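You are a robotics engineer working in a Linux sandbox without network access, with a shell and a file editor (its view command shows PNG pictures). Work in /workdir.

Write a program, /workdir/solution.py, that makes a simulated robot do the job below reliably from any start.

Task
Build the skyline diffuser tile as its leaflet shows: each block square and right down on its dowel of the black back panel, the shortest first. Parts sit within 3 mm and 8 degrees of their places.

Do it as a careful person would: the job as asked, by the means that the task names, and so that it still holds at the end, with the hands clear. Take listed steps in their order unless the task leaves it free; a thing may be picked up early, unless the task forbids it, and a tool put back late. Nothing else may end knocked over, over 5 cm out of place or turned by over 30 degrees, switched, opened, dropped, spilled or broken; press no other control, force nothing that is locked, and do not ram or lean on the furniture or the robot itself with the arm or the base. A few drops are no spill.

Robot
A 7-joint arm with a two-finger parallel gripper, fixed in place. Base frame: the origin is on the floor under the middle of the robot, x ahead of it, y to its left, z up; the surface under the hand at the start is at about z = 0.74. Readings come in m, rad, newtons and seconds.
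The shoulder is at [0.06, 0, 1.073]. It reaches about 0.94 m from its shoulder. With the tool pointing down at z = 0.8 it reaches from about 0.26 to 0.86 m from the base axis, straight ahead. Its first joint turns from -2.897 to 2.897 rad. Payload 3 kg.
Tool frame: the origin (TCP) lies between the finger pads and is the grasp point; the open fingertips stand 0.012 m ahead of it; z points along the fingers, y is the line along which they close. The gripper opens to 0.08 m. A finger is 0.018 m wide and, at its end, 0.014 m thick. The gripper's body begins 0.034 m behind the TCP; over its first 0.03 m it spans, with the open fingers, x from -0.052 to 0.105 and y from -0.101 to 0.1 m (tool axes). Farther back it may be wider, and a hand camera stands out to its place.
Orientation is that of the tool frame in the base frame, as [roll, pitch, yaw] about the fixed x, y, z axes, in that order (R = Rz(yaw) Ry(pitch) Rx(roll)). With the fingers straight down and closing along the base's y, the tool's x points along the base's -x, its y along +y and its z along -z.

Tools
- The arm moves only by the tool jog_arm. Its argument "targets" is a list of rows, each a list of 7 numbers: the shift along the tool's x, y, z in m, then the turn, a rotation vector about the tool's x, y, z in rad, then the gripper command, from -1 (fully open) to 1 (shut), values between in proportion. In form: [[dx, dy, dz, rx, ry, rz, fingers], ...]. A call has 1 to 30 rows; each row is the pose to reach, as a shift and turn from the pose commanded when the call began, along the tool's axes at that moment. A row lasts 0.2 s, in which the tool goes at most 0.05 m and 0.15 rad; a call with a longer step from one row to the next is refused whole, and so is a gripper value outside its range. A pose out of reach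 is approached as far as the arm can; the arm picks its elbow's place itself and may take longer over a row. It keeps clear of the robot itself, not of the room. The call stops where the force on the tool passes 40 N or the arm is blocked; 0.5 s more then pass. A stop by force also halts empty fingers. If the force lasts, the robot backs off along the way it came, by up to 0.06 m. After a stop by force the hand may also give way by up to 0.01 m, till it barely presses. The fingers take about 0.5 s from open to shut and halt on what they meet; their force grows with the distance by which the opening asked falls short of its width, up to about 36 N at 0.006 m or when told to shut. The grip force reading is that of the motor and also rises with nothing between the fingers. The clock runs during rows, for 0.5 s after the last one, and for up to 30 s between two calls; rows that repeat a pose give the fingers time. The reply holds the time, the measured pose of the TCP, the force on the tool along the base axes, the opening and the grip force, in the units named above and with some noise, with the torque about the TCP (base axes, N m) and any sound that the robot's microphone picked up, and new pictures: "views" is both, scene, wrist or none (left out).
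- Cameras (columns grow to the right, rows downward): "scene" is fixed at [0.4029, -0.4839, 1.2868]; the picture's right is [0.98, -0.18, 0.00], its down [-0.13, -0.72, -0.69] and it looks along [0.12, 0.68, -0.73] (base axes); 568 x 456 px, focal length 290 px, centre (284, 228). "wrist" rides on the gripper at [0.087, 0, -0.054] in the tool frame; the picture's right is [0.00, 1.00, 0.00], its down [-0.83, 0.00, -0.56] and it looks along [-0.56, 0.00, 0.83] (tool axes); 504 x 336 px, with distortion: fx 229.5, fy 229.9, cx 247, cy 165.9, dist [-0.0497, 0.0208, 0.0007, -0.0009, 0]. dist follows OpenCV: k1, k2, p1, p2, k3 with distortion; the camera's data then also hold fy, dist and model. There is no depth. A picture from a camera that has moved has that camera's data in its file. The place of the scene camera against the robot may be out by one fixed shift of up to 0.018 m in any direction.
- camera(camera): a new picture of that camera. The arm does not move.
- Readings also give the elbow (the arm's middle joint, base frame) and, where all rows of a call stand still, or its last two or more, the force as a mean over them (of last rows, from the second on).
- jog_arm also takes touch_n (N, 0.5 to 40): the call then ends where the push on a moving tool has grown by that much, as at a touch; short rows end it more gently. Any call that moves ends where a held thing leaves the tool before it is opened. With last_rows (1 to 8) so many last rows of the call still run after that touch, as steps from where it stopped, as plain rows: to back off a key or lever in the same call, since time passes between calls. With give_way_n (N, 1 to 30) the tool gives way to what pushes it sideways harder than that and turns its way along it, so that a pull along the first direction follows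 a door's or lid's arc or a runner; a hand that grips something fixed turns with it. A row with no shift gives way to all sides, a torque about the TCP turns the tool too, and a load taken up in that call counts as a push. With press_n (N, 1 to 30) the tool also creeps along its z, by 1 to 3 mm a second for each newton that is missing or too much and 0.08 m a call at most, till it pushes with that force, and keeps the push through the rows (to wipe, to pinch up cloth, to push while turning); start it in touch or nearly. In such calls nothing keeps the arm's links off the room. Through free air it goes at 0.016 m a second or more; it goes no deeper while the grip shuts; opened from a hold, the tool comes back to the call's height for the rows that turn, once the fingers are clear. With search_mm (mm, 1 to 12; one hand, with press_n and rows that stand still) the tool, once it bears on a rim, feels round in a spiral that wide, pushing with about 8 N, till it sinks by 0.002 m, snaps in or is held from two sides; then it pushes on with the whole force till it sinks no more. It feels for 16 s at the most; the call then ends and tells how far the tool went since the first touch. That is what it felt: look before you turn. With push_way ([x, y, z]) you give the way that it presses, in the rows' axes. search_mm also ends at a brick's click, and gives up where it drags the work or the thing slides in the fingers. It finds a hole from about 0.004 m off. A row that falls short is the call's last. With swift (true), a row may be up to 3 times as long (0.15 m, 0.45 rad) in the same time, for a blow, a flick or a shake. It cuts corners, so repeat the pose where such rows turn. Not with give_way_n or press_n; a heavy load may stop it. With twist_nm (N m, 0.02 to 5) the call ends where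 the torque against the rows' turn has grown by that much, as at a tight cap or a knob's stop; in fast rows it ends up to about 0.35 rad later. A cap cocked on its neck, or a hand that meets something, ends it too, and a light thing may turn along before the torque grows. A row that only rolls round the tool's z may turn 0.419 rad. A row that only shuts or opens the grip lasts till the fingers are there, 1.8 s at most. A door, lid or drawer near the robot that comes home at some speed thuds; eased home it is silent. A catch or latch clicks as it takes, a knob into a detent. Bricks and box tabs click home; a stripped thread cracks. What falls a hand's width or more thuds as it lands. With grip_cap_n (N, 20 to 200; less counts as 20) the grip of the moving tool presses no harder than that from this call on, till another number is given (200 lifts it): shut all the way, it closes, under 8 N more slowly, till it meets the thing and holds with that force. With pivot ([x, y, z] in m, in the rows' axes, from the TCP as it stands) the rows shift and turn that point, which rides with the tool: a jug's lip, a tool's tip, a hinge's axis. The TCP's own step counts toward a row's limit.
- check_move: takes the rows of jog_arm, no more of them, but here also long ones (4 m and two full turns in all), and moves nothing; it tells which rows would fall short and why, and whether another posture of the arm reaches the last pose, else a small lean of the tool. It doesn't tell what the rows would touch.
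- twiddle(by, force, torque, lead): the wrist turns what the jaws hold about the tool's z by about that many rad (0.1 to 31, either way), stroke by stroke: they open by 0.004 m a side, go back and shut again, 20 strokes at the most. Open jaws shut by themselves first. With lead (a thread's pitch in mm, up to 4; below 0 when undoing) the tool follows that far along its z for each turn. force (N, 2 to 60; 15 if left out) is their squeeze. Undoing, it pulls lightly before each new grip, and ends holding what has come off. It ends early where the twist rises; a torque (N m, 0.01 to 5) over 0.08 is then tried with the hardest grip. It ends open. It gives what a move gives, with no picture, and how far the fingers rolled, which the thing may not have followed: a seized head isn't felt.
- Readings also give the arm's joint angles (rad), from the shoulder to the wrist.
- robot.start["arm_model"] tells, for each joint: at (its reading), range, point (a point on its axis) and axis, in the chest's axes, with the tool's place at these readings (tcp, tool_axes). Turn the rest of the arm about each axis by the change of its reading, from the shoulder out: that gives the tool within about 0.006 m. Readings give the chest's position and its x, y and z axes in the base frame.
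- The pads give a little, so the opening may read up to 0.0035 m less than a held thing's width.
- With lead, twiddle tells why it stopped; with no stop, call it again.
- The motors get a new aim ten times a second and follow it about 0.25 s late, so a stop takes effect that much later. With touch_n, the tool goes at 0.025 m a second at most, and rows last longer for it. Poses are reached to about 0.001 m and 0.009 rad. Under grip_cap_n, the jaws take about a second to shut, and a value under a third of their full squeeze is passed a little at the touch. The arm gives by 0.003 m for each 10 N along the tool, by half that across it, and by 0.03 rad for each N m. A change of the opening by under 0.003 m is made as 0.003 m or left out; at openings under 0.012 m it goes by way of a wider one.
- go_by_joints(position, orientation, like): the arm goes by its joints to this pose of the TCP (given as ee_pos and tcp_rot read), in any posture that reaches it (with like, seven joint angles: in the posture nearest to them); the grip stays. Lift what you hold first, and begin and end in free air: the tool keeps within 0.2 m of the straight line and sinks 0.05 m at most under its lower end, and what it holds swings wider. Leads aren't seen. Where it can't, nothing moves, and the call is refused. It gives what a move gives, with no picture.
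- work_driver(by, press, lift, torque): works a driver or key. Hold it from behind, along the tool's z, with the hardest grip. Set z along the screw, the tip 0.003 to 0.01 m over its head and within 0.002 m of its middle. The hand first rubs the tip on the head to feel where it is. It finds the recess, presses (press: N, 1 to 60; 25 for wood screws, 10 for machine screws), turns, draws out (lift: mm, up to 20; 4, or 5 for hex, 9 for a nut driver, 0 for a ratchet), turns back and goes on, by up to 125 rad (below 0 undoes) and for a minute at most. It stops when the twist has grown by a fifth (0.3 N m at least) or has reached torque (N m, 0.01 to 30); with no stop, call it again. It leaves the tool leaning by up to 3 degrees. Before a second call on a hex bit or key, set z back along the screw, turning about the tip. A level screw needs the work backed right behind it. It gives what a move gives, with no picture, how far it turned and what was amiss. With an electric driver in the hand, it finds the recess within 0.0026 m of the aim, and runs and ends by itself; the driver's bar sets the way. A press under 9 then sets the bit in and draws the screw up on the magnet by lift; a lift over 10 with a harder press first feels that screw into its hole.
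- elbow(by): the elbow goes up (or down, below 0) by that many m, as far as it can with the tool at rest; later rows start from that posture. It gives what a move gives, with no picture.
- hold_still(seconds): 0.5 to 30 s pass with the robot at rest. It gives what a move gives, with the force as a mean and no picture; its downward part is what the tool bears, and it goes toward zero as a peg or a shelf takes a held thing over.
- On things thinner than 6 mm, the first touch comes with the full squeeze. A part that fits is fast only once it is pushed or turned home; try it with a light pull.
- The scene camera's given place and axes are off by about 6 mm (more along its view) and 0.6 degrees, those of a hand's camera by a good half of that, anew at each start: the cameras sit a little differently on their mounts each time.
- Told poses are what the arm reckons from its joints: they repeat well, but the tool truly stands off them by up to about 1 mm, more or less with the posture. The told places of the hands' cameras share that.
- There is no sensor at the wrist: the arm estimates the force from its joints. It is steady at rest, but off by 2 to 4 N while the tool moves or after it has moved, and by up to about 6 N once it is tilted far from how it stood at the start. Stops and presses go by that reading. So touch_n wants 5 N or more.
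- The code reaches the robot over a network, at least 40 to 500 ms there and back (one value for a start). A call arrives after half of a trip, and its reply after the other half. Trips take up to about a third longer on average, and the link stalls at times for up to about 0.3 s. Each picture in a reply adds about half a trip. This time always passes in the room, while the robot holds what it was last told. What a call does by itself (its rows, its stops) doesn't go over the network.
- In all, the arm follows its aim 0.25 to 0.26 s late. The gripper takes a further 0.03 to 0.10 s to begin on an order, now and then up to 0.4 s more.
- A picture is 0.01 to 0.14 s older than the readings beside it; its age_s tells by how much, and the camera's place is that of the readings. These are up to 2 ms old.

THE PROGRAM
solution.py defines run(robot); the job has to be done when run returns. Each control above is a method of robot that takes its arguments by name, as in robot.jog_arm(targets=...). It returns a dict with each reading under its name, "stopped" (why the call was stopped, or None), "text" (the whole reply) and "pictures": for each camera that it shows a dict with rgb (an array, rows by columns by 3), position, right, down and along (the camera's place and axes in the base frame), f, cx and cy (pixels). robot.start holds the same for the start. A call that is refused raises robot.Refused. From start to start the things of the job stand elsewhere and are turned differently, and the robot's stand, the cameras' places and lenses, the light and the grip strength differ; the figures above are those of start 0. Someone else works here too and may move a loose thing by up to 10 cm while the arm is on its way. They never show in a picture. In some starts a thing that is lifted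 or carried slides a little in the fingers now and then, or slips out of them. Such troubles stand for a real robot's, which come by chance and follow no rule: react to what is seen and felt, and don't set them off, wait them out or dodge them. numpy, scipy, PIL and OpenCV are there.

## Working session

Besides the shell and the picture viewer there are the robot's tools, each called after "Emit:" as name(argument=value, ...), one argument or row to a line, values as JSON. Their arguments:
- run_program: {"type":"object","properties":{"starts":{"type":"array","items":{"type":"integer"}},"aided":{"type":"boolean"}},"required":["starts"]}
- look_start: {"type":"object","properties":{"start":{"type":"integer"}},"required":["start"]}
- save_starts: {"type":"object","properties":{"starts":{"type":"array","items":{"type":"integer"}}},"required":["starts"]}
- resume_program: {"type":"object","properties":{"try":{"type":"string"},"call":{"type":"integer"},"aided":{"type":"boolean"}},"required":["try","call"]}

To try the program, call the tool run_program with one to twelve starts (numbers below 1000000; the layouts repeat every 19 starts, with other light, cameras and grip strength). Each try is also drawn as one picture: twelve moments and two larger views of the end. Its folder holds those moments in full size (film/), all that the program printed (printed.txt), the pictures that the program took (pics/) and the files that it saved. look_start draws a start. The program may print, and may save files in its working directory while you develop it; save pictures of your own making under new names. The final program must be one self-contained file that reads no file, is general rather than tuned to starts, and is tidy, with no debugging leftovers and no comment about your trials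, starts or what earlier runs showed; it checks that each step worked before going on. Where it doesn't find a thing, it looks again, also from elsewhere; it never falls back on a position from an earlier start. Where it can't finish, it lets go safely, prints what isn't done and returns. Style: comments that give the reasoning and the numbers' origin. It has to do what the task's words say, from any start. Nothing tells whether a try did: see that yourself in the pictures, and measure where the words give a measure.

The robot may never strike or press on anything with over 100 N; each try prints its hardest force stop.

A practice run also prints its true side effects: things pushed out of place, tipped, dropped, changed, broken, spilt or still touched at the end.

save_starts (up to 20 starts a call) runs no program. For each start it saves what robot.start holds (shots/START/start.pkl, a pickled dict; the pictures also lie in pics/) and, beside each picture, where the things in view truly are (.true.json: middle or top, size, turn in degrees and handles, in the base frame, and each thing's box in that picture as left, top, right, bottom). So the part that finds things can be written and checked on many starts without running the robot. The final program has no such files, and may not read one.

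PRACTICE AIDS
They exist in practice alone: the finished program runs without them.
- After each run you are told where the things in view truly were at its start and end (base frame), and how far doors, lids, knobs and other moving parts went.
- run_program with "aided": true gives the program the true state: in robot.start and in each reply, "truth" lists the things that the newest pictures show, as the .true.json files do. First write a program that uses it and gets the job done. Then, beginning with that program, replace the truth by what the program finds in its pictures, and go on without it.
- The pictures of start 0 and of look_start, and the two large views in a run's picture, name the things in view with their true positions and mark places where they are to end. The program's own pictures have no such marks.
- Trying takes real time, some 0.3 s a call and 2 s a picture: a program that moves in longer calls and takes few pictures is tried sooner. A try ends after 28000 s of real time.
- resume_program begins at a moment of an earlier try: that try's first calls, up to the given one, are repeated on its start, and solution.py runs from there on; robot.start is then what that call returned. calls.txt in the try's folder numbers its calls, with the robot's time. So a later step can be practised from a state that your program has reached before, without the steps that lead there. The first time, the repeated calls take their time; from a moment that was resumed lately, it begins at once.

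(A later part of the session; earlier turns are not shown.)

```bash
cd /workdir/dev; sed -n 1,330p parts/80_job.py
```

```text
# ------------------------------------------------------------------------------ the bench

def viewpoint(target, yaw, lean, distance):
    """The tool's pose that shows the target a little above the picture's middle, clear of the fingers."""
    axes = pointing_down(yaw, lean)
    sight = np.array([-np.sin(CAMERA_SLANT + 0.08), 0, np.cos(CAMERA_SLANT + 0.08)])
    return pose(target - axes @ (CAMERA + distance * sight), axes)


class Bench:
    """What is known of the things on the table, and the looking that keeps it up to date."""

    def __init__(self, arm):
        self.arm = arm
        self.panel = None
        self.plan = {}              # slot: colour
        self.leaflets = []
        self.loose = []
        self.placed = {}            # slot: block
        self.held = None            # the block in the hand, with its pose in the tool frame
        self.bare = []              # (view, 1 where nothing unknown stands)

    @property
    def table(self):
        return self.panel.top - PANEL[2]

    @property
    def blocks(self):
        return self.loose + list(self.placed.values())

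    def fixed(self, but=None):
        """The obstacles that cannot be cleared away. Leaflets get 8 mm more: they are found roughly."""
        return ([self.panel.box(self.panel.point(0, 0, -PANEL[2] - 0.5), (4, 4, 1)), self.panel.board]
                + self.panel.clamps + [Box(leaflet.at, leaflet.size + 0.016) for leaflet in self.leaflets]
                + [self.placed.get(slot) or self.panel.dowel(slot) for slot in SLOTS if slot != but])

    def missing(self, colour):
        return list(self.plan.values()).count(colour) - sum(block.colour == colour for block in self.blocks)

    def stands(self, block):
        """Whether the block is upright on the table, hole down."""
        return block.tilt < 0.1 and abs(block.top - block.size[2] - self.table) < 0.005

    def misfit(self, slot, block):
        """How far a block is from its place in the slot: aside, too high, turned."""
        shift = block.centre - self.panel.seated(slot, block.colour).centre
        return np.hypot(*shift[:2]), shift[2], abs(wrap(heading(block.axes[:, 0]) - self.panel.yaw, np.pi / 2))

    def faulty(self, slot):
        _, high, turned = self.misfit(slot, self.placed[slot])
        return high > SEATED or turned > SQUARE

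    # --- Moving and looking

    def travel(self, target):
        """Up, across and down: over the leaflets, and above any block, even one that was moved unseen."""
        arm = self.arm
        parts = hand_parts(arm.opening) + [self.held] * (self.held is not None)
        obstacles = [Box(pose(UP * self.table), (4, 4, 2 * max(HEIGHTS.values())))] + self.leaflets + self.blocks
        for height in np.arange(min(arm.aim[2, 3], target[2, 3]), self.table + 0.5, 0.01):
            up, over = (shifted(at, UP * max(height - at[2, 3], 0)) for at in (arm.aim, target))
            if clearances(np.array([up] + way(up, over, 0.04, 0.2)), parts, obstacles).min() > 0.015:
                break
        arm.go(up, over, target)

    def view_from(self, targets):
        """A list with one view, from the first of the poses that the arm gets to; else an empty one."""
        for target in targets:
            if self.arm.can_reach(target):
                with suppress(Setback):
                    self.travel(target)
                    return [self.arm.look()]
        return []

    def views_from(self, places):
        return [view for x, y, z, yaw, lean in places for view in
                self.view_from([pose(self.panel.point(x, y, z), pointing_down(self.panel.yaw + yaw, lean))])]

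    def views_around(self, spot):
        """Up to four close views of a spot from all round, as the reach and the leaflets allow."""
        views = []
        for side in (3, 1.5, 0, -1.5):
            targets = np.array([viewpoint(spot, azimuth(spot) + side + aside, lean, distance)
                                for distance in (0.23, 0.3) for lean in (-0.15, 0.15, -0.4, 0.4)
                                for aside in (0, 0.35, -0.35)])
            usable = clearances(targets, hand_parts(FULLY_OPEN), self.leaflets + self.blocks).min(1) > 0.02
            usable &= (strain(targets) < np.inf) & (targets[:, 2, 3] > self.table + 0.12)
            views += self.view_from(targets[usable][:8])
        return views

    def masks(self, views, block):
        """Per view, 1 where neither the fingers nor other things stand in front of this block."""
        things = [box for box in self.blocks + self.leaflets + self.panel.clamps + [self.panel.board]
                  if box is not block]
        masks = []
        for view in views:
            # Lines of sight from the block's corners; what it only rests on or against is left out.
            lines = block.corners + np.arange(0.008, 0.2, 0.004)[:, None, None] * unit(view.eye - block.corners)
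            masks.append(view.clear([box for box in things if box.distance(lines).min() < 0.002]))
        return masks

    # --- The panel and the leaflet

    def find_panel(self):
        """Looks down on likely places, then sweeps the reach, until the panel is recognised."""
        arm = self.arm
        spots = [spot for camera in ("scene", "wrist")
                 for spot in spot_panel(View(arm.robot.start, camera), (0.4, 0), 0.7, 0.005)[:2]]
        places = [np.array([x, y, 0]) for _, x, y, _ in sorted(spots, reverse=True)]
        sweep = [turn(angle * UP) @ (0.55, 0, 0) for angle in (0, 0.7, -0.7, 1.4, -1.4)]
        height = TABLE + 0.3        # above the leaflets, which stand 0.27 m high
        arm.rise(max(height - arm.aim[2, 3], 0))
        while places or sweep:
            sweeping = not places
            near = (places or sweep).pop(0)
            yaw = azimuth(near)
            target = pose(near + UP * height - 0.03 * turn(yaw * UP)[:, 0], pointing_down(yaw, 0.35))
            if arm.can_reach(target):
                arm.go(target)
                arm.lift_elbow()
                view = arm.look()
                self.panel = recognise_panel(view, near)
                if self.panel:
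                    return view
                if sweeping:
                    places += [np.array([x, y, 0]) for _, x, y, _ in spot_panel(view, near, 0.35, 0.005)[:1]]
        raise GiveUp("the back panel was not found")

    def survey(self):
        """Finds the panel, calibrates the camera on it, reads the leaflet and finds the blocks."""
        wide = [self.find_panel()] + self.views_from(OVERVIEW + READING_PLACES[:1])
        # The leeway is that of the first, rough fit, and the mount's error as the robot states it.
        self.panel, share = fit_panel(wide + self.views_from(CALIBRATION_PLACES), self.panel,
                                      [0.01, 0.01, 0.003, 0, 0, 0.03], [0.005] * 3 + [0.01] * 3, (8, 5, 3, 2, 1.5))
        print("panel", self.panel.at[:3, 3].round(4), round(self.panel.yaw, 4), round(share, 2))  #D
        if share < 0.6:
            raise GiveUp("the pictures of the back panel do not agree")
        self.arm.mount = wide[0].mount
        # Pictures from above tell the height to 2 mm only, so the stated one is kept if they allow it.
        if abs(self.table - TABLE) < 0.004:
            self.panel = Panel(shifted(self.panel.at, UP * (TABLE - self.table)))
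        further = (view for place in READING_PLACES[1:] for view in self.views_from([place]))
        for view in itertools.chain(reversed(wide), further):
            reading = read_leaflet(view, self.panel)
            if reading:
                break
        else:
            raise GiveUp("the leaflet could not be read")
        self.plan, self.leaflets = reading[0], [reading[1]]
        self.loose = self.standing_blocks(wide)
        self.leaflets += other_leaflets(wide[-1], self.panel, self.loose + self.leaflets)
        print("plan", " ".join(self.plan.values()), "leaflets", len(self.leaflets), "blocks", len(self.loose))  #D
        self.find_missing(wide)

    def note_bare_table(self, views):
        known = [box.corners for box in self.blocks + self.panel.clamps + [self.panel.board]]
        self.bare += [(view, np.maximum(view.wood, view.cover(known, 3)) * view.clear()) for view in views]

    def is_bare(self, points):
        """Whether some view saw the table, or known things only, at each point."""
        return np.max([sample(mask, view.project(points)) for view, mask in self.bare], axis=0) > 0.5

    # --- The blocks

    def grid(self, centre=None, reach=0.48):
        """Points on the table round the centre; by default, all that the overviews show."""
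        centre = self.panel.point(-0.05, -0.08) if centre is None else centre
        ticks = np.arange(-reach, reach, CELL)
        return (lattice(ticks, ticks, [self.table]) + centre * (1, 1, 0)).reshape(len(ticks), len(ticks), 3)

    def standing_blocks(self, views):
        """The missing blocks, as far as these views show them standing on the table."""
        masks = [view.clear(self.blocks) for view in views]
        rated = [resting_block(views, masks, colour, spot, lying=False) for colour in filter(self.missing, HEIGHTS)
                 for spot in colour_spots(views, masks, colour, HEIGHTS[colour], self.grid())
                 if min(box.distance(spot) for box in self.leaflets + self.panel.clamps) > 0.01]
        found = []
        for block, sure in sorted(rated, key=lambda entry: -entry[1]):
            free = all(other.distance(block.centre) > 0.015 for other in found + self.blocks)
            if sure > SURE and free and sum(b.colour == block.colour for b in found) < self.missing(block.colour):
                found.append(block)
                print("  standing", block.colour, block.centre.round(3), round(sure, 2))  #D
            elif sure > 0.2 and free:  #D
                print("  rejected", block.colour, block.centre.round(3), round(sure, 2))  #D
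        return found

    def unexplained_spots(self, views):
        """Patches of the missing blocks' colours, on the table, that no known thing accounts for."""
        ring = lattice((-0.06, 0, 0.06), (-0.06, 0, 0.06), [-SIDE])
        for colour in filter(self.missing, HEIGHTS):
            masks = [view.clear(self.blocks + self.panel.clamps) for view in views]
            spots = [spot for spot in colour_spots(views, masks, colour, SIDE, self.grid())
                     if self.is_bare(spot + ring).sum() > 2
                     and min(box.distance(spot) for box in self.leaflets) > 0]
            for spot in spots[:4]:
                yield colour, spot - UP * SIDE / 2

    def is_gone(self, views, block):
        """Whether the views should show a block where it was last seen, but do not."""
        masks = self.masks(views, block)
        shown = rate_poses(views, masks, block.colour, block.at[None])[1][0]
        share = fit_block(views, masks, block, [0.002, 0.002, 0.001, 0, 0, 0.03])[1]
        if shown > 0.7 and share < 0.65: print("  gone?", block.colour, block.centre.round(3), round(share, 2), round(shown, 2))  #D
        return shown > 0.7 and share < 0.45

    def forget_moved(self, views):
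        self.loose = [block for block in self.loose if not self.is_gone(views, block)]

    def measure_placed(self, views, slot):
        """Finds how a block sits on its dowel. Returns False if it is not there."""
        block = self.placed[slot]
        masks = self.masks(views, block)
        seated = self.panel.seated(slot, block.colour)
        leeway = [0.0005, 0.0005, 0.004, 0, 0, 0.05]        # the dowel leaves it 0.6 mm of play
        fitted, share = fit_block(views, masks, seated, leeway, (5, 3, 2, 1.5))
        if share < 0.7:
            poses = variations(seated.at, lattice([0], [0], np.arange(0, 0.012, 0.002)),
                               lattice([0], [0], np.radians(np.arange(-45, 45, 3))))
            other = fit_block(views, masks, best_pose(views, masks, block.colour, poses), leeway)
            if other[1] > share + 0.15:
                fitted, share = other
        shown = rate_poses(views, masks, block.colour, fitted.at[None])[1][0]
        print("  seated", slot, (difference(seated.at, fitted.at) * 1000).round(1)[[0, 1, 2, 5]], "shown %.2f share %.2f" % (shown, share))  #D
        if shown < 0.15:        # hidden among taller ones
            return True
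        block.at = fitted.at
        return share > 0.4

    def inspect_tile(self):
        """Measures the blocks on the panel again; those that have left their dowels are forgotten."""
        views = self.views_from(TILE_PLACES) if self.placed else []
        if views:
            self.placed = {slot: block for slot, block in self.placed.items() if self.measure_placed(views, slot)}

    def search(self):
        """Brings everything up to date after a setback."""
        self.inspect_tile()
        views = self.views_from(OVERVIEW)
        if views:
            self.arm.unwind()
            self.forget_moved(views)
            self.find_missing(views)

    def find_missing(self, views):
        """Follows up the leads that the views give; if blocks are still missing, looks further out."""
        self.note_bare_table(views)
        tried = []
        for places in ((), OUTSKIRTS):
            if any(self.missing(colour) for colour in HEIGHTS):
                more = self.views_from(places)
                self.note_bare_table(more)
                views = views + more
                leads = [(block.colour, block.centre) for block in self.standing_blocks(views)]
                for colour, spot in itertools.chain(leads, self.unexplained_spots(views)):
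                    if self.missing(colour) and all(c != colour or np.linalg.norm(s - spot) > 0.04 for c, s in tried):
                        tried.append((colour, spot))
                        self.examine(colour, spot)

    def examine(self, colour, spot):
        """Looks closely at a spot, and notes the block that is there, however it lies."""
        views = self.views_around(spot)
        print("  examine", colour, spot.round(3), len(views))  #D
        if len(views) < 2:
            return
        self.forget_moved(views)
        block, sure = self.locate(views, colour, spot)
        if sure < SURE or any(other.distance(block.centre) < 0.01 for other in self.blocks):
            return
        # The end with the hole is the lower one. A plain face varies by less than 0.1.
        masks = self.masks(views, block)
        lower, upper = (hole_shows(views, masks, block, end) for end in (-1, 1))
        print("    holes", lower, upper)  #D
        if (upper or 0.15) > (lower or 0.15):
            block.at = block.at @ pose(axes=turn([np.pi, 0, 0]))
        print("    found", colour, block.centre.round(4), block.axes[:, 2].round(2), round(sure, 2))  #D
        for slot in SLOTS:
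            aside, high, _ = self.misfit(slot, block)
            if self.plan[slot] == colour and block.tilt < 0.1 and aside < 0.003 and high < 0.009:
                self.placed[slot] = block       # it has fallen onto its dowel
                return
        self.loose.append(block)

    def locate(self, views, colour, spot):
        """The pose of a block near the spot, but for which end is which; and the certainty."""
        masks = [view.clear(self.blocks) for view in views]
        grid = self.grid(spot, 0.1)
        tops = [top for height in (0.025, SIDE, 0.06, 0.08) for top in colour_spots(views, masks, colour, height, grid)[:1]]
        if not tops:
            return None, 0
        masks = self.masks(views, block_at(colour, pose(np.median(tops, axis=0) - UP * SIDE / 2)))
        # It may stand or lie on the table; or stand on the panel, down on a dowel or on top of one.
        rests = ((SIDE, True), (HEIGHTS[colour], False), (HEIGHTS[colour] + PANEL[2], False),
                 (HEIGHTS[colour] + PANEL[2] + DOWEL[2], False))
        rated = [resting_block(views, masks, colour, top, lying) for height, lying in rests
                 for top in colour_spots(views, masks, colour, height, grid)[:2]]
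        print("    rated", [round(float(s), 2) for _, s in rated])  #D
        block, sure = max(rated, key=lambda entry: entry[1], default=(None, 0))
        if sure < 0.6:
            leaning, leaning_sure = tumbled_block(views, masks, colour, np.median(tops, axis=0) - UP * 0.015)
            print("    tumbled", round(leaning_sure, 2))  #D
            if leaning_sure > sure + 0.05:
                return leaning, leaning_sure
        return block, sure


# ------------------------------------------------------------------------------ the job

class Builder:
    """Takes the blocks and sets them on their dowels."""

    def __init__(self, robot):
        self.arm = Arm(robot)
        self.bench = Bench(self.arm)
        self.tried = []             # the tool's poses at both ends of the move in hand
        self.failed = []            # the same, of moves that went wrong

    # --- Choosing

    def choose(self, blocks, goals, slot=None):
        """The cheapest move that the arm can make, of one of the blocks to one of the goals."""
        bench = self.bench
        moves = [move for block in blocks for move in possible_moves(block, goals, bench.fixed(slot), bench.loose)]
        for move in moves:
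            for tool, other in itertools.product((move.block.at @ move.grip, move.goal @ move.grip), self.failed):
                move.cost += 2 * np.all(abs(difference(tool, other)) < [0.02] * 3 + [0.25] * 3)
        for move in sorted(moves, key=lambda move: move.cost)[:60]:
            take, put = move.block.at @ move.grip, move.goal @ move.grip
            above_take, above_put = shifted(take, UP * APPROACH), shifted(put, UP * APPROACH)
            if self.arm.can_reach(above_take, take, above_take, above_put, put):
                print("move", move.block.colour, "cost %.1f lean %.0f %.0f twist %.0f %.0f" % (move.cost, np.degrees(np.arccos(min(1, -take[2, 2]))), np.degrees(np.arccos(min(1, -put[2, 2]))), np.degrees(twist(take)), np.degrees(twist(put))), move.grip[:3, 3].round(3), move.opening, [b.colour for b in move.in_way])  #D
```

```bash
cd /workdir/dev; sed -n 331,800p parts/80_job.py
```

```text
                return move
        return None

    def free_places(self, block, avoid=()):
        """A few roomy places on the bare table, with costs: near the block, far from the points to avoid."""
        bench = self.bench
        places = apply(bench.panel.at, lattice(np.arange(-0.3, 0.3, 0.03), np.arange(-0.5, 0.5, 0.03), [-PANEL[2]]))
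        patch = lattice(*[np.linspace(-0.06, 0.06, 5)] * 2, [0])
        places = places[bench.is_bare(places[:, None] + patch).all(1)]
        room = np.min([box.distance(places) for box in bench.fixed()[1:] + bench.loose if box is not block]
                      + [np.linalg.norm((places - point)[:, :2], axis=1) - 0.04 for point in avoid], axis=0)
        reach = np.linalg.norm((places - SHOULDER)[:, :2], axis=1)
        # The hand spans 0.1 m each way; the arm is nimblest from 0.4 to 0.65 m out.
        cost = (30 * np.maximum(0.13 - room, 0) + 20 * np.maximum(abs(reach - 0.525) - 0.125, 0)
                + 3 * np.linalg.norm(places - block.centre, axis=1))
        chosen = []
        for k in np.argsort(cost):
            if room[k] > 0.06 and all(np.linalg.norm(places[k] - other) > 0.08 for other, _ in chosen):
                chosen.append((places[k], cost[k]))
        return chosen[:4]

    def table_goals(self, block, lying=False, avoid=()):
        """Poses, with costs, in which the block could stand or lie on a free part of the table."""
        rests = ([pose(UP * SIDE / 2, turn([0, np.pi / 2, 0])) @ quarter for quarter in QUARTER_TURNS] if lying
                 else [pose(UP * block.size[2] / 2)])
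        return [(pose(place, turn(yaw * UP)) @ rest, cost) for place, cost in self.free_places(block, avoid)
                for yaw in np.arange(8) * np.pi / 4 for rest in rests]

    # --- Taking

    def sight(self, block):
        """Measures the block that the hand is going for; someone may have moved it meanwhile."""
        bench = self.bench
        views = [self.arm.look()]
        fitted, share = fit_block(views, bench.masks(views, block), block, [0.003, 0.003, 0, 0, 0, 0.05], (6, 4, 2, 1.5))
        print("  sight", (difference(block.at, fitted.at) * 1000).round(1)[[0, 1, 2, 5]], "share %.2f" % share)  #D
        if share < 0.45:
            bench.loose = [other for other in bench.loose if other is not block]
            raise Setback(f"the {block.colour} block is not where it was")
        block.at = fitted.at
        if any(bench.is_gone(views, other) for other in bench.loose
               if other is not block and other.distance(block.centre) < 0.2):
            raise Setback("a block near the hand has been moved")

    def take(self, move):
        """Goes down round the block in two steps, with a look before each, and grips it."""
        arm, bench, block = self.arm, self.bench, move.block
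        take = block.at @ move.grip
        self.tried = [take, move.goal @ move.grip]
        out = unit(UP - take[:3, 1] * take[2, 1])       # upwards, but along the pads
        over = block.top - take[2, 3] + FINGERTIP + 0.015
        arm.set_fingers(move.opening)
        bench.travel(shifted(take, out * over + UP * (APPROACH - over)))
        for height in (over, 0):
            self.sight(block)
            target = shifted(block.at @ move.grip, out * height)
            arm.glide(pose(arm.tool[:3, 3], target[:3, :3]))
            if not arm.feel(target[:3, 3] - arm.tool[:3, 3], step=0.04):
                raise Setback("the hand touched something on its way down")
        self.sight(block)
        arm.set_fingers(0)
        print("  width %.4f" % arm.reply["width"], arm.reply["grasp_force"])  #D
        bench.loose = [other for other in bench.loose if other is not block]
        # The pads give, so the opening reads up to 3.5 mm less than the block's width.
        if not SIDE - 0.005 < arm.reply["width"] < SIDE + 0.002:
            raise Setback(f"the fingers did not close on the {block.colour} block")
        arm.holding = True
        # The pads centre the block and square it up; along them it stays where it was seen.
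        planned, seen = np.linalg.inv(move.grip), np.linalg.inv(arm.tool) @ block.at
        bench.held = block.moved_to(nudged(planned, difference(planned, seen) * (1, 0, 1, 0, 1, 0)))

    def measure_held(self):
        """Finds how the block sits in the hand now: it can slide and turn between the pads."""
        arm, bench = self.arm, self.bench
        views = [arm.look()]
        masks = [views[0].clear()]
        axes = arm.tool[:3, :3]
        believed = bench.held.moved_to(arm.tool @ bench.held.at)
        leeway = np.array([0.003, 0.0004, 0.003, 0.003, 0.04, 0.003])
        fitted, share = fit_block(views, masks, believed, leeway, (6, 4, 2, 1.5), frame=axes)
        print("  held", (difference(believed.at, fitted.at) @ np.kron(np.eye(2), axes) * 1000).round(1), "share %.2f" % share)  #D
        if share < 0.85:
            ticks = np.arange(-0.018, 0.0181, 0.0015)
            poses = variations(believed.at, lattice(ticks, [0], ticks) @ axes.T,
                               np.outer(np.arange(-0.48, 0.481, 0.06), axes[:, 1]))
            slid = fit_block(views, masks, best_pose(views, masks, believed.colour, poses), leeway, (4, 2, 1.5), frame=axes)
            print("  slid?", (difference(believed.at, slid[0].at) @ np.kron(np.eye(2), axes) * 1000).round(1), "share %.2f" % slid[1])  #D
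            if slid[1] > share + 0.1:
                fitted, share = slid
        change = difference(believed.at, fitted.at)
        if np.linalg.norm(change[:3]) < 0.003 and np.linalg.norm(change[3:]) < 0.035:
            # It has not slid. Then the grip tells its height and its tilt better than the picture.
            fitted, _ = fit_block(views, masks, believed, leeway * (1, 1, 1, 0, 0, 0), (4, 2, 1.5), frame=axes)
            fitted.at[2, 3] = believed.centre[2]
        if share > 0.45:
            bench.held = fitted.moved_to(np.linalg.inv(arm.tool) @ fitted.at)

    # --- Setting down

    def tool_for(self, at):
        return at @ np.linalg.inv(self.bench.held.at)

    def foot_height(self):
        """Of the held block's lower face, over the panel."""
        held = self.bench.held
        return apply(self.arm.tool @ held.at, -UP * held.size[2] / 2)[2] - self.bench.panel.top

    def stages(self, slot, margin):
        """(height, sideways offset) at which to pass each neighbour's top, and then the dowel's.

        The gaps are only 1 mm. So the block keeps away from the neighbour whose top comes next;
        along those that it has passed already it can slide.
        """
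        bench = self.bench
        towards = {}
        for other, block in bench.placed.items():
            step = np.array([other[0] - slot[0], slot[1] - other[1], 0])
            if abs(step).max() == 1:
                towards[block.size[2]] = towards.get(block.size[2], 0) + step
        return [(height, -margin * bench.panel.at[:3, :3] @ np.sign(towards[height]))
                for height in sorted(towards, reverse=True)] + [(DOWEL[2], np.zeros(3))]

    def lower(self, slot, goal, aside, margin):
        """Lowers the block past its neighbours and onto its dowel, until it meets something."""
        arm = self.arm
        stages = self.stages(slot, margin)
        height, offset = stages[0]
        for above in (0.02, 0.013, 0.006):
            # Joint friction differs with the direction, so the aim is corrected on the way down.
            at = offset + aside + UP * (height + above)
            arm.glide(self.tool_for(shifted(goal, at)))
        for height, offset in stages:
            path = np.array([offset + aside + UP * (height + above) for above in (0.004, -0.005)])
            # The arm is springy: a block can be held up by 3 mm before the force tells.
            if not arm.feel(path - at) or self.foot_height() > path[-1, 2] + 0.003:
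                return
            at = path[-1]
        arm.feel(-at - UP * 0.012)

    def press_home(self):
        """Presses harder and harder while the block still sinks or is not down: dowels may be tight."""
        for force in (20, 32, 38):
            before = self.foot_height()
            self.arm.feel(-UP * (max(before, 0) + 0.025), force)
            print("   pressed", force, round(self.foot_height() * 1000, 1))  #D
            if self.foot_height() < SEATED:
                return

    def insert(self, slot, goal):
        """Sets the held block on its dowel and presses it right down."""
        arm, bench = self.arm, self.bench
        hover = self.stages(slot, 0)[0][0] + 0.025
        bench.travel(self.tool_for(shifted(goal, UP * hover)))
        # The hole's chamfer catches the dowel from about 3 mm off; further tries ring that area.
        ring = [0.0025 * turn(angle * UP)[0] for angle in np.arange(6) * np.pi / 3]
        for attempt, aside in enumerate([np.zeros(3)] * 2 + ring):
            self.measure_held()
            if clearances(self.tool_for(goal)[None], hand_parts(RELEASE), bench.fixed(slot) + bench.loose).min() < 0:
                raise Setback("the block has slid too far in the fingers")
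            self.lower(slot, goal, aside, 0.003 if attempt else 0.0015)
            print("   rest", ((apply(arm.tool @ bench.held.at, -UP * bench.held.size[2] / 2) - bench.panel.foot(slot)) * 1000).round(1), (difference(goal, arm.tool @ self.bench.held.at)[3:] * 1000).round(0))  #D
            if self.foot_height() < DOWEL[2] - 0.004:       # higher up it stands on the dowel's tip
                self.press_home()
                if self.foot_height() < DOWEL[2] / 2:
                    return
            arm.rise(max(hover - self.foot_height(), 0))
        raise Setback("the block does not go onto its dowel")

    def let_go(self):
        """Opens the fingers and lifts them off the block."""
        self.bench.held = None
        self.arm.set_fingers(RELEASE)
        self.arm.rise(0.06)

    def set_down(self, goal):
        """Sets the held block on the table."""
        arm, bench = self.arm, self.bench
        bench.travel(self.tool_for(shifted(goal, UP * 0.03)))
        self.measure_held()
        arm.glide(self.tool_for(shifted(goal, UP * 0.012)))
        if arm.feel(-UP * 0.03):
            raise Setback("the block does not reach the table")
        bench.loose.append(bench.held.moved_to(goal))
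        self.let_go()

    def check_placed(self, slot):
        self.arm.lift_elbow()
        if not self.bench.measure_placed([self.arm.look()], slot):
            raise Setback("the block is not seen on its dowel")

    # --- The steps

    def shift_block(self, move, depth=0):
        """Makes a move to the table, or first sets aside the tallest block that is in its way."""
        if not move.in_way:
            self.take(move)
            return self.set_down(move.goal)
        block = max(move.in_way, key=lambda other: other.top)
        aside = self.choose([block], self.table_goals(block, avoid=[move.block.centre, move.goal[:3, 3]]))
        if aside is None or depth > 2:
            raise Setback(f"a {block.colour} block is in the way and cannot be moved")
        self.shift_block(aside, depth + 1)

    def stand_up(self, block):
        """Stands a fallen block on the table. One upside down, or hemmed in, is first laid in the open."""
        move = (self.choose([block], self.table_goals(block))
                or self.choose([block], self.table_goals(block, lying=True)))
        if move is None:
            raise Setback(f"no way was found to take the fallen {block.colour} block")
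        self.shift_block(move)

    def fill(self, slot):
        """Sets a block into the slot, or prepares for that by moving one to a better place."""
        bench, colour = self.bench, self.bench.plan[slot]
        blocks = [block for block in bench.loose if block.colour == colour]
        if not blocks:
            raise Setback(f"no {colour} block was found")
        seated = bench.panel.seated(slot, colour)
        move = self.choose(blocks, [(seated.at @ quarter, 0) for quarter in QUARTER_TURNS], slot)
        if move is None:        # no one grip suits both ends
            return self.stand_up(blocks[0])
        if move.in_way:
            return self.shift_block(move)
        self.take(move)
        self.insert(slot, move.goal)
        bench.placed[slot] = seated
        self.let_go()
        self.check_placed(slot)

    def true_up(self, slot):
        """Grips a block that is on its dowel, turns it square, and presses it down with shut fingers."""
        arm, bench, block = self.arm, self.bench, self.bench.placed[slot]
        turned = wrap(heading(block.axes[:, 0]) - bench.panel.yaw, np.pi / 2)
        move = self.choose([block], [(nudged(block.at, np.r_[0, 0, 0, -turned * UP]), 0)], slot)
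        if move is None:
            raise Setback(f"no way was found to take hold of the {block.colour} block on the panel")
        if move.in_way:
            return self.shift_block(move)
        if abs(turned) > SQUARE:
            self.take(move)
            arm.glide(self.tool_for(move.goal))
            self.let_go()
        axes = (move.goal @ move.grip)[:3, :3]
        tips = np.concatenate([finger_points(0, side) for side in (-1, 1)]) @ axes.T
        lowest = tips[tips[:, 2] < tips[:, 2].min() + 0.001].mean(0)
        top = bench.panel.foot(slot) + UP * block.size[2]
        bench.travel(pose(top - lowest + UP * 0.025, axes))
        arm.set_fingers(0)
        arm.feel(-UP * 0.05, 38)
        print("   tamped", round((arm.tool[2, 3] + lowest[2] - top[2]) * 1000, 1))  #D
        arm.rise(0.06)
        arm.set_fingers(RELEASE)
        self.check_placed(slot)

    def free_the_hand(self):
        """Leaves the hand empty and above the blocks, whatever it was doing."""
        arm, bench = self.arm, self.bench
        if arm.holding:
            block = bench.held.moved_to(arm.tool @ bench.held.at)
            for place, _ in self.free_places(block):
                with suppress(Setback):
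                    if arm.holding:
                        self.set_down(pose(place + UP * block.size[2] / 2, turn(heading(block.axes[:, 0]) * UP)))
        if arm.holding:     # no place could be reached: put it down on whatever lies below
            arm.feel(-UP * (self.foot_height() + 0.03))
        bench.held = None
        arm.set_fingers(max(arm.opening, OPENINGS[1]))
        arm.rise(max(bench.table + 0.13 - arm.aim[2, 3], 0))

    def step(self):
        """Does the next thing that needs doing. Returns False if nothing does."""
        bench = self.bench
        faulty = [slot for slot in bench.placed if bench.faulty(slot) and self.repairs[slot] < 2]
        fallen = [block for block in bench.loose if not bench.stands(block)]
        empty = [slot for slot in SLOTS if slot not in bench.placed]
        if fallen:
            self.stand_up(max(fallen, key=lambda block: block.top))
        elif faulty:
            self.repairs[faulty[0]] += 1
            self.true_up(faulty[0])
        elif empty:
            self.fill(min(empty, key=lambda slot: HEIGHTS[bench.plan[slot]]))
        return bool(fallen or faulty or empty)

    def build(self):
        bench = self.bench
        self.repairs = dict.fromkeys(SLOTS, 0)
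        bench.survey()
        most = idle = 0
        while idle < 14:
            most, idle = max(most, len(bench.placed)), 0 if len(bench.placed) > most else idle + 1
            try:
                if not self.step():
                    bench.inspect_tile()
                    if not self.step():
                        return
            except Setback as setback:
                print(f"{setback}; looking again")
                self.failed += self.tried
                self.tried = []
                with suppress(Setback):
                    self.free_the_hand()
                bench.search()
        raise GiveUp("no progress")


def run(robot):
    builder = Builder(robot)
    builder.build()
```

```bash
cd /workdir/dev; cat parts/40_panel.py parts/45_leaflet.py parts/50_blocks.py; cat brief.sh; cat stats.py
```

```text
# ------------------------------------------------------------------------------ the panel

def spot_panel(view, near, radius, cell):
    """Candidates (score, x, y, yaw): a dark, colourless rectangle with bare wood on all sides.

    The picture is laid out flat at the panel's height, in cells of the given size, once for
    each direction of the panel. Front and back are not told apart yet.
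    """
    light, red, blue = np.moveaxis(view.tone, -1, 0)
    dark = ((light < -0.4) & (blue > 0.15) & (abs(red + 0.12) < 0.2)).astype(np.float32)
    ticks = np.arange(-radius - 0.14, radius + 0.14, cell)
    grid = lattice(ticks, ticks, [0.0]).reshape(len(ticks), len(ticks), 3)
    centre = np.array([near[0], near[1], TABLE + PANEL[2]])
    flat = sample(np.dstack([dark, view.wood]), view.project(grid + centre))
    depth, length = PANEL[:2]

    def mean_over(image, size, shift=(0, 0)):
        mean = cv2.blur(image, tuple(max(1, round(s / cell)) for s in size[::-1]))
        return np.roll(mean, [-round(s / cell) for s in shift], axis=(0, 1))

    found = []
    for yaw in np.arange(0, np.pi, 10 * cell):      # a step moves the panel's ends by one cell
        turned_grid = grid @ turn(yaw * UP).T
        turned = sample(flat, (turned_grid[..., 1::-1] - ticks[0]) / cell)
        score = mean_over(turned[..., 0], (depth, length)) ** 2
        for side in (-1, 1):    # strips of 16 mm; blocks and clamps may hide a part of each
            score *= np.sqrt(mean_over(turned[..., 1], (0.016, length), (side * (depth / 2 + 0.01), 0))
                             * mean_over(turned[..., 1], (depth, 0.016), (0, side * (length / 2 + 0.01))) + 1e-4)
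        best = np.unravel_index(np.argmax(score), score.shape)
        found.append((score[best], *(turned_grid[best] + centre)[:2], yaw))
    distinct = []
    for candidate in sorted(found, reverse=True):
        if candidate[0] > 0.02 and all(np.hypot(*np.subtract(candidate, other)[1:3]) > 0.1 for other in distinct):
            distinct.append(candidate)
    return distinct


def panel_edges(panel, eye, bare_slots):
    """Points on the panel's outline, label and dowels as seen from eye.

    Returns points, tangents, the side on which each edge is lighter or warmer, that colour,
    and 1 for the dowels' points.
    """
    eye = apply(np.linalg.inv(panel.at), eye)
    x, y = np.eye(3)[:2]
    light, warm = np.full(3, 1 / 3), np.array([1.0, 0.0, -1.0])
    half = PANEL / 2
    front = -half[0]
    marks = []
    for side in (-1, 1):
        # Where the eye sees a side of the board, the outline is that side's lower edge.
        z = -PANEL[2] * (side * eye[0] > half[0])
        marks += [((side * half[0], along, z), y, side * x, light, 0)
                  for along in np.linspace(-0.95, 0.95, 30) * half[1]
                  if side > 0 or z < 0 or abs(along) > LABEL[1] / 2 + 0.005]
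        z = -PANEL[2] * (side * eye[1] > half[1])
        marks += [((along, side * half[1], z), x, side * y, light, 0)
                  for along in np.linspace(-0.9, 0.9, 18) * half[0]]
        marks += [((front + LABEL[0] / 2, side * LABEL[1] / 2, 0), x, -side * y, light, 0)]
    marks += [((front + LABEL[0], along, 0), y, -x, light, 0) for along in np.linspace(-0.45, 0.45, 10) * LABEL[1]]
    for slot in bare_slots:
        foot = apply(np.linalg.inv(panel.at), panel.foot(slot))
        away = unit((foot - eye) * (1, 1, 0))
        aside = np.cross(UP, away)
        marks += [(foot + side * aside * DOWEL[0] / 2 + UP * z, away, -side * aside, warm, 1)
                  for side in (-1, 1) for z in (0.003, 0.008)]
    points, tangents, lighter, colours, on_dowel = (np.array(column, float) for column in zip(*marks))
    axes = panel.at[:3, :3]
    return apply(panel.at, points), tangents @ axes.T, lighter @ axes.T, colours, on_dowel


def fit_panel(views, panel, leeway, mount_leeway, reaches, in_front=(), bare_slots=SLOTS):
    """Fits the panel's pose, and with it the camera's mount, to the panel's edges in the views.

    The panel stands still while the hand turns and tips over it, so whatever makes it seem to
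    move is the mount's error. The views get the new mount. Returns the panel and the share of
    the expected edge points that were found within a pixel.
    """
    believed, first_mount = panel.at, views[0].mount
    # The last two parameters: by how many px glare widens light areas and the dowels.
    leeway = np.r_[leeway, mount_leeway, 0.3, 0.6] + 1e-9
    glare = np.zeros(2)
    for reach in reaches:
        rows, offsets, weights = [], [], []
        for view in views:
            points, tangents, lighter, colours, on_dowel = panel_edges(panel, view.eye, bare_slots)
            offset, strength, lever = view.find_edges(points, tangents, reach, (lighter, colours))
            shown = sample(view.clear(panel.clamps + list(in_front)), view.project(points)) > 0.99
            camera = -rigid_rows(points, lever, view.eye) @ np.kron(np.eye(2), view.at[:3, :3])
            kind = np.c_[1 - on_dowel, on_dowel]
            rows.append(np.c_[rigid_rows(points, lever, panel.at[:3, 3]), camera, kind][shown])
            offsets.append((offset - kind @ glare)[shown])
            weights.append(((strength > 0.05) * (1 - 0.7 * on_dowel))[shown])   # dowels are shaded unevenly
        rows, offsets, weights = (np.concatenate(part) for part in (rows, offsets, weights))
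        pull = np.r_[difference(panel.at, believed), difference(views[0].mount, first_mount), -glare]
        step = robust_step(rows, offsets, weights, reach / 4, pull, leeway)
        panel, glare = Panel(nudged(panel.at, step[:6])), glare + step[12:]
        mount = views[0].mount @ pose(step[6:9], turn(step[9:12]))
        for view in views:
            view.mount = mount
    found = (weights > 0) & (abs(offsets - rows @ step) < 1)
    return panel, found.sum() / max(len(found), 20)


def recognise_panel(view, near):
    """The panel in a view from above, its front told by the yellow label; None if not there."""
    for _, x, y, yaw in spot_panel(view, near, 0.12, 0.002)[:1]:
        rough = Panel(pose((x, y, TABLE + PANEL[2]), turn(yaw * UP)))
        panel, _ = fit_panel([view], rough, [0.01, 0.01, 0.005, 0, 0, 0.05], np.zeros(6), (5, 3, 2))
        yellow = [-sample(view.tone, view.project(apply(panel.at, lattice(
            [side * (PANEL[0] - LABEL[0]) / 2], np.linspace(-0.4, 0.4, 9) * LABEL[1], [0]))))[:, 2].mean()
            for side in (-1, 1)]
        if yellow[1] > yellow[0]:
            panel = Panel(panel.at @ pose(axes=turn(np.pi * UP)))
        panel, share = fit_panel([view], panel, [0.01, 0.01, 0.005, 0, 0, 0.05], np.zeros(6), (3, 2))
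        if share > 0.5 and abs(yellow[1] - yellow[0]) > 0.25:
            return panel
    return None


# ------------------------------------------------------------------------------ the leaflet

def drawing_points(drawings, marks):
    """Where marks (x, y in the panel's frame) are printed, for drawings given as (x, y, z, yaw)."""
    back, left = np.transpose(marks) * DRAWING_SCALE
    depth = back * np.sin(LEAFLET_LEAN)
    cos, sin = np.cos(drawings[:, 3:]), np.sin(drawings[:, 3:])
    offsets = np.broadcast_arrays(depth * cos - left * sin, depth * sin + left * cos, back * np.cos(LEAFLET_LEAN))
    return drawings[:, None, :3] + np.stack(offsets, -1)


def drawing_guesses(view, print_tone, height):
    """(x, y, z, yaw) for each blot of ink that has about the size of the FROM ABOVE drawing."""
    ink = (print_tone[..., 0] < -0.5).astype(np.uint8)
    for outline in cv2.findContours(ink, cv2.RETR_LIST, cv2.CHAIN_APPROX_SIMPLE)[0]:
        if cv2.contourArea(outline) > 200:
            middle, sides, angle = cv2.minAreaRect(outline)
            angle = np.radians(angle + 90 * (sides[1] > sides[0]))
            ends = view.on_level(middle + np.outer((-0.5, 0.5), (np.cos(angle), np.sin(angle))) * max(sides), height)
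            length = np.linalg.norm(ends[1] - ends[0]) / DRAWING_SCALE
            if 0.85 < length / PANEL[1] < 1.35 and 1.7 < max(sides) / min(sides) < 4:   # clamps may be included
                back = np.cross(ends[1] - ends[0], UP)
                yield np.r_[ends.mean(0), heading(back * np.sign(back @ (ends[0] - view.eye)))]


def read_leaflet(view, panel):
    """The plan {slot: colour} and the leaflet as an obstacle; None if the view does not show them."""
    # Closing the picture over the print leaves the bare paper, with the shadows that lie on it.
    smooth = cv2.GaussianBlur(view.rgb, (0, 0), 0.7)
    paper = cv2.blur(cv2.morphologyEx(smooth, cv2.MORPH_CLOSE, np.ones((35, 35))), (15, 15))
    print_tone = tones(smooth, paper)
    within = lattice((-0.2, 0, 0.2), (-0.2, 0, 0.2)) * PITCH
    cells = np.concatenate([within + np.array([row - 0.5, 2 - column]) * PITCH for row, column in SLOTS])
    rim = np.r_[lattice((-1, 1), (-0.8, -0.5, 0.5, 0.8)), lattice((-0.7, 0.7), (-1, 1))]
    colours = list(HEIGHTS) * 2
    inks = np.array([PRINTED[colour] for colour in colours])
    for guess in drawing_guesses(view, print_tone, panel.top - PANEL[2] + DRAWING_HEIGHT):
        ticks = np.arange(-8, 9) * 0.0007
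        drawings = guess + lattice(ticks, ticks, [0], np.arange(-4, 5) * 0.025)

        def printed(marks):
            return sample(print_tone, view.project(drawing_points(drawings, marks)))

        # The drawing lies where it is dark just inside the panel's rim and light just outside.
        fit = (printed(rim * (PANEL[:2] / 2 + 0.008)) - printed(rim * (PANEL[:2] / 2 - 0.005)))[..., 0].mean(1)
        drawings = drawings[[np.argmax(fit)]]
        seen = printed(cells).reshape(len(SLOTS), -1, 3).mean(1)
        misfit = np.linalg.norm((seen[:, None] - inks) / PRINT_SPREAD, axis=-1)
        _, choice = linear_sum_assignment(misfit ** 2)      # the kit has two blocks of each colour
        front, back = printed([[side * (PANEL[0] - LABEL[0]) / 2, 0] for side in (-1, 1)])[0]
        if misfit[np.arange(len(SLOTS)), choice].max() < 3 and front[2] < back[2]:      # the label is yellow
            return {slot: colours[k] for slot, k in zip(SLOTS, choice)}, leaflet_box(view, drawings[0])
    return None


def leaflet_box(view, drawing):
    """The leaflet and the space behind it. Its long foot tells its yaw better than the drawing does."""
    def face(yaw):
        at = pose(drawing[:3], turn(yaw * UP) @ turn([0, LEAFLET_LEAN, 0]))
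        return at @ pose((0, DRAWING_ASIDE, -DRAWING_HEIGHT / np.cos(LEAFLET_LEAN)))

    def foot_shows(yaw):
        foot = apply(face(yaw), lattice([0], np.linspace(-0.5, 0.5, 30) * LEAFLET[1], [0]))
        before, behind = (sample(view.tone, view.project(foot + side * turn(yaw * UP)[:, 0]))[:, 2]
                          for side in (-0.005, 0.005))
        return np.clip(behind - before, 0, 0.15).mean()     # paper is bluer than wood

    yaw = max(drawing[3] + np.linspace(-0.1, 0.1, 21), key=foot_shows)
    return Box(face(yaw) @ pose(LEAFLET * (0.5, 0, 0.5)), LEAFLET)


def other_leaflets(view, panel, known):
    """Obstacles for other large sheets behind the panel, taken to stand like the kit's leaflet."""
    light, red, blue = np.moveaxis(view.tone, -1, 0)
    paper = (light > -0.45) & (abs(red + 0.1) < 0.12) & (blue > 0.17) & (view.clear(known) > 0)
    paper = cv2.morphologyEx(paper.astype(np.uint8), cv2.MORPH_OPEN, np.ones((3, 3)))
    count, parts = cv2.connectedComponents(cv2.morphologyEx(paper, cv2.MORPH_CLOSE, np.ones((5, 5))))
    found = []
    for part in range(1, count):
        pixels = np.argwhere(parts == part)[:, ::-1].astype(float)
        x, y, _ = apply(np.linalg.inv(panel.at), view.on_level(pixels, panel.top - PANEL[2])).T
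        foot = y[x < x.min() + 0.02]
        if len(pixels) > 4000 and np.ptp(foot) > 0.08 and x.min() > 0:      # far larger than a white block
            side = np.sign(foot.mean())     # the sheet runs on from its nearer corner, out of the picture
            middle = side * ((side * foot).min() + LEAFLET[1] / 2)
            at = panel.at @ pose((x.min(), middle, -PANEL[2]), turn([0, LEAFLET_LEAN, 0]))
            found.append(Box(at @ pose(LEAFLET * (0.5, 0, 0.5)), LEAFLET))
    return found


# ------------------------------------------------------------------------------ the blocks

FACE_NORMALS = np.r_[np.eye(3), -np.eye(3)]
EDGE_FACES = np.array([pair for pair in itertools.combinations(range(6), 2) if pair[1] - pair[0] != 3])


def edge_points(size, count):
    """count points on each of a box's twelve edges, their tangents, and the two faces of each."""
    first, second = FACE_NORMALS[EDGE_FACES.T]
    tangents = np.cross(first, second)
    points = (first + second)[:, None] + np.linspace(-0.75, 0.75, count)[:, None] * tangents[:, None]
    return points.reshape(-1, 3) * size / 2, np.repeat(tangents, count, 0), np.repeat(EDGE_FACES, count, 0)


def facing(eyes, size):
    """How squarely each of a box's six faces looks at eyes given in the box's own frame."""
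    return np.sum(unit(eyes[..., None, :] - FACE_NORMALS * size / 2) * FACE_NORMALS, -1)


def rate_poses(views, masks, colour, poses):
    """How well a block at each pose explains the views (0 to 1), and how much of it they show.

    A block is there if the pictures have edges along its visible edges and its colour on its
    visible faces. masks: per view, 1 where nothing is in the way.
    """
    size = np.array([SIDE, SIDE, HEIGHTS[colour]])
    centres, axes = poses[:, None, :3, 3], np.swapaxes(poses[:, :3, :3], 1, 2)
    points, tangents, faces = edge_points(size, 4)
    points, tangents = points @ axes + centres, tangents @ axes
    patch = lattice((-0.55, 0.55), (-0.55, 0.55), (0,))
    spots = np.concatenate([n + np.roll(patch, k % 3 + 1, axis=1) for k, n in enumerate(FACE_NORMALS)])
    spots = (spots * size / 2) @ axes + centres
    on_top, on_side, spread = np.array(TONES[colour])
    upward = np.clip(np.repeat(FACE_NORMALS, 4, 0) @ axes, 0, 1)[..., 2:]
    expected = on_side + (on_top - on_side) * upward
    total = shown = 0
    for view, mask in zip(views, masks):
        square = facing(np.einsum("nij,nj->ni", axes, view.eye - centres[:, 0]), size)
        pixels, across = view.normals(points, tangents)
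        visible = square[:, faces].max(-1) > 0
        weight = visible * sample(mask, pixels)
        x, y = across[..., 0], across[..., 1]
        slope = np.sum(sample(view.slopes, pixels) * np.stack([x * x, 2 * x * y, y * y], -1), -1)
        # Wood grain and soft shadows change by about 0.02 a pixel, a block's edges by 0.1 or more.
        edges = np.sum(weight * slope / (slope + 0.045 ** 2), 1) / (weight.sum(1) + 1e-6)
        pixels = view.project(spots)
        area = np.repeat(np.maximum(square, 0), 4, 1) * sample(mask, pixels)
        paint = np.sum(area * likeness(sample(view.tone, pixels), expected, spread), 1) / (area.sum(1) + 1e-6)
        share = (weight.sum(1) / visible.sum(1).clip(1)) ** 2
        total, shown = total + share * edges * paint, shown + share
    return total / np.maximum(shown, 0.5), shown


def certainty(views, masks, block, share):
    """That a fitted block is really there. Its edges count most: the hand's shadow dulls its colour."""
    return share ** 2 * np.sqrt(rate_poses(views, masks, block.colour, block.at[None])[0][0])


def best_pose(views, masks, colour, poses):
    return block_at(colour, poses[np.argmax(rate_poses(views, masks, colour, poses)[0])])


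def variations(at, shifts, turns):
    """The pose under every combination of the shifts and the turns, both in base axes."""
    poses = np.tile(at, (len(shifts), len(turns), 1, 1))
    poses[:, :, :3, :3] = turn(turns) @ at[:3, :3]
    poses[:, :, :3, 3] += shifts[:, None]
    return poses.reshape(-1, 4, 4)


def fit_block(views, masks, block, leeway, reaches=(3, 2, 1.5), believed=None, frame=np.eye(3)):
    """Moves the block until its edges lie on those in the views, to a fraction of a pixel.

    leeway: how far it may lie from the believed pose, in shifts and turns along frame's axes.
    Returns the block and the share of its visible edge points that were found.
    """
    believed = block.at if believed is None else believed
    basis = np.kron(np.eye(2), frame)
    local, directions, faces = edge_points(block.size, 9)
    for reach in reaches:
        points, tangents = apply(block.at, local), directions @ block.axes.T
        rows, offsets, weights = [], [], []
        for view, mask in zip(views, masks):
            square = facing((view.eye - block.centre) @ block.axes, block.size)[faces]
            # The two edges of a face seen under 4 px wide blur into one another.
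            narrow = 4 * np.linalg.norm(view.eye - block.centre) / (view.focal[0] * SIDE)
            usable = (square.max(-1) > 0) & ~np.any((square > 0) & (square < narrow), -1)
            usable &= sample(mask, view.project(points)) > 0.99
            offset, strength, lever = view.find_edges(points, tangents, reach)
            rows.append(rigid_rows(points, lever, block.centre)[usable] @ basis)
            offsets.append(offset[usable])
            weights.append(np.clip(strength / 0.04 - 0.5, 0, 1)[usable])
        rows, offsets, weights = (np.concatenate(part) for part in (rows, offsets, weights))
        step = robust_step(rows, offsets, weights, reach / 4, difference(block.at, believed) @ basis,
                           np.asarray(leeway) + 1e-9)
        block = block.moved_to(nudged(block.at, basis @ step))
    found = (weights > 0) & (abs(offsets - rows @ step) < 1)
    return block, found.sum() / max(len(found), 20)


def colour_spots(views, masks, colour, height, grid):
    """Places on a level grid where a patch of the colour, a block's top in size, lies at height."""
    on_top, _, spread = np.array(TONES[colour])
    points = grid + UP * height
    votes = shown = 0
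    for view, mask in zip(views, masks):
        pixels = view.project(points)
        votes = votes + sample(likeness(view.tone, on_top, spread).astype(np.float32) * mask, pixels)
        shown = shown + sample(mask, pixels)
    agreed = (votes / np.maximum(shown, 1)).astype(np.float32)
    # Less the surroundings, so that wide areas of paper or floor do not count.
    score = cv2.blur(agreed, (round(0.024 / CELL),) * 2) - cv2.blur(agreed, (round(0.09 / CELL),) * 2)
    peaks = np.argwhere((score == maximum_filter(score, round(0.04 / CELL))) & (score > 0.15))
    return [points[tuple(peak)] for peak in sorted(peaks, key=lambda peak: -score[tuple(peak)])[:16]]


def resting_block(views, masks, colour, top_centre, lying):
    """The best block that stands, or lies on its side, with its top face about there; and its certainty."""
    height = SIDE if lying else HEIGHTS[colour]
    at = pose(top_centre - UP * height / 2, turn([0, np.pi / 2 * lying, 0]))
    ticks = np.arange(-3, 4) * (0.005 if lying else 0.003)
    yaws = np.radians(np.arange(0, 180 if lying else 90, 7.5))
    block = best_pose(views, masks, colour, variations(at, lattice(ticks, ticks, [0]), lattice([0], [0], yaws)))
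    block, share = fit_block(views, masks, block, [0.005, 0.005, 0.001, 0, 0, 0.1])
    return block, certainty(views, masks, block, share)


def tumbled_block(views, masks, colour, spot):
    """The best block in any pose near the spot, and its certainty. For one that leans on something.

    Random poses are rated, and the best are varied less and less, as in breeding.
    """
    random = np.random.default_rng(0)
    poses = np.tile(np.eye(4), (3000, 1, 1))
    poses[:, :3, :3] = Rotation.from_quat(random.normal(size=(3000, 4))).as_matrix()
    poses[:, :3, 3] = spot + random.normal(0, 0.012, (3000, 3))
    for spread in 0.008 * 0.85 ** np.arange(12):
        poses = poses[np.argsort(-rate_poses(views, masks, colour, poses)[0])[:100]]
        young = np.repeat(poses, 20, axis=0)
        young[:, :3, :3] = turn(random.normal(0, spread / 0.03, (2000, 3))) @ young[:, :3, :3]
        young[:, :3, 3] += random.normal(0, spread, (2000, 3))
        poses = np.r_[poses, young]
    rated = []
    for at in poses[:100:10]:
        block, share = fit_block(views, masks, block_at(colour, at), [0.005] * 3 + [0.2] * 3, (6, 4, 3, 2, 1.5))
        rated.append((block, certainty(views, masks, block, share)))
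    return max(rated, key=lambda entry: entry[1])


def hole_shows(views, masks, block, end):
    """How unlike its rim the middle of the block's lower (-1) or upper (1) end is; None if unseen."""
    circle = turn(np.outer(np.arange(8) * np.pi / 4, UP))[:, 0]
    middle, rim = (apply(block.at, radius * circle + UP * end * block.size[2] / 2) for radius in (0.0025, 0.012))
    contrasts, weights = [], []
    for view, mask in zip(views, masks):
        square = unit(view.eye - middle.mean(0)) @ block.axes[:, 2] * end
        if square > 0.25 and sample(mask, view.project(middle)).min() > 0.99:
            inner, outer = (sample(view.tone, view.project(points)) for points in (middle, rim))
            contrasts.append(np.linalg.norm(inner - np.median(outer, axis=0), axis=1).mean())
            weights.append(square)
    return np.average(contrasts, weights=weights) if weights else None


#!/bin/sh
grep -v '^$' $1/printed.txt | grep -v -E '^   (hover|stage)|^  (standing|at grip|width|sight|held|seated)|^   rest|^  File|^    [a-z~^].*[a-z_]\(|^    *[~^]' | cut -c1-150 | uniq -c | sed 's/^ *1 //'
import sys,re,glob,numpy as np
np.set_printoptions(suppress=True,linewidth=200,precision=2)
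def nums(l): return [float(x) for x in re.findall(r'-?\d+\.?\d*',l)]
rows=[]
for d in sorted(sum([glob.glob(a) for a in sys.argv[1:]],[])):
    cur=None
    for l in open(d+'/printed.txt'):
        if l.startswith('move'): cur=dict(d=d[-12:],c=l.split()[1],lean=nums(l)[1],rest=[],press=[],held=[])
        elif cur is None: continue
        elif l.startswith('  held'): cur['held'].append(nums(l))
        elif l.startswith('   rest'): cur['rest'].append(nums(l))
        elif l.startswith('   pressed'): cur['press'].append(nums(l))
        elif l.startswith('  seated'): cur['seat']=nums(l)[2:]; rows.append(cur); cur=None
print(len(rows),'insertions')
for r in rows:
    h=r['held'][0]; odd=len(r['rest'])>1 or r['press'] or abs(r['rest'][-1][2])>1.5 or abs(r['seat'][2])>1.5 or r['seat'][-1]<0.75 or h[-1]<0.75 or max(map(abs,h[:3]))>2.5 or abs(h[4])>40
    if odd: print(r['d'],r['c'],r['lean'],'held',h[:3],h[4],h[-1],'rest',[x[:3] for x in r['rest']],r['press'],'seat',r['seat'])
for c in ('white','orange','teal','grey','brown'):
    R=[r for r in rows if r['c']==c]
    H=np.array([r['held'][0] for r in R]); E=np.array([r['rest'][-1][:3] if not r['press'] else r['rest'][-1][:2]+r['press'][-1][1:2] for r in R]); S=np.array([r['seat'] for r in R])
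    print(c,len(R),'held',H.mean(0)[[0,1,2,4]],H.std(0)[[0,1,2,4]],'minshare',H[:,-1].min(),'rest',E.mean(0),E.std(0),'seat',S.mean(0)[[2,3]],S.std(0)[[2,3]],S[:,-1].min())
```

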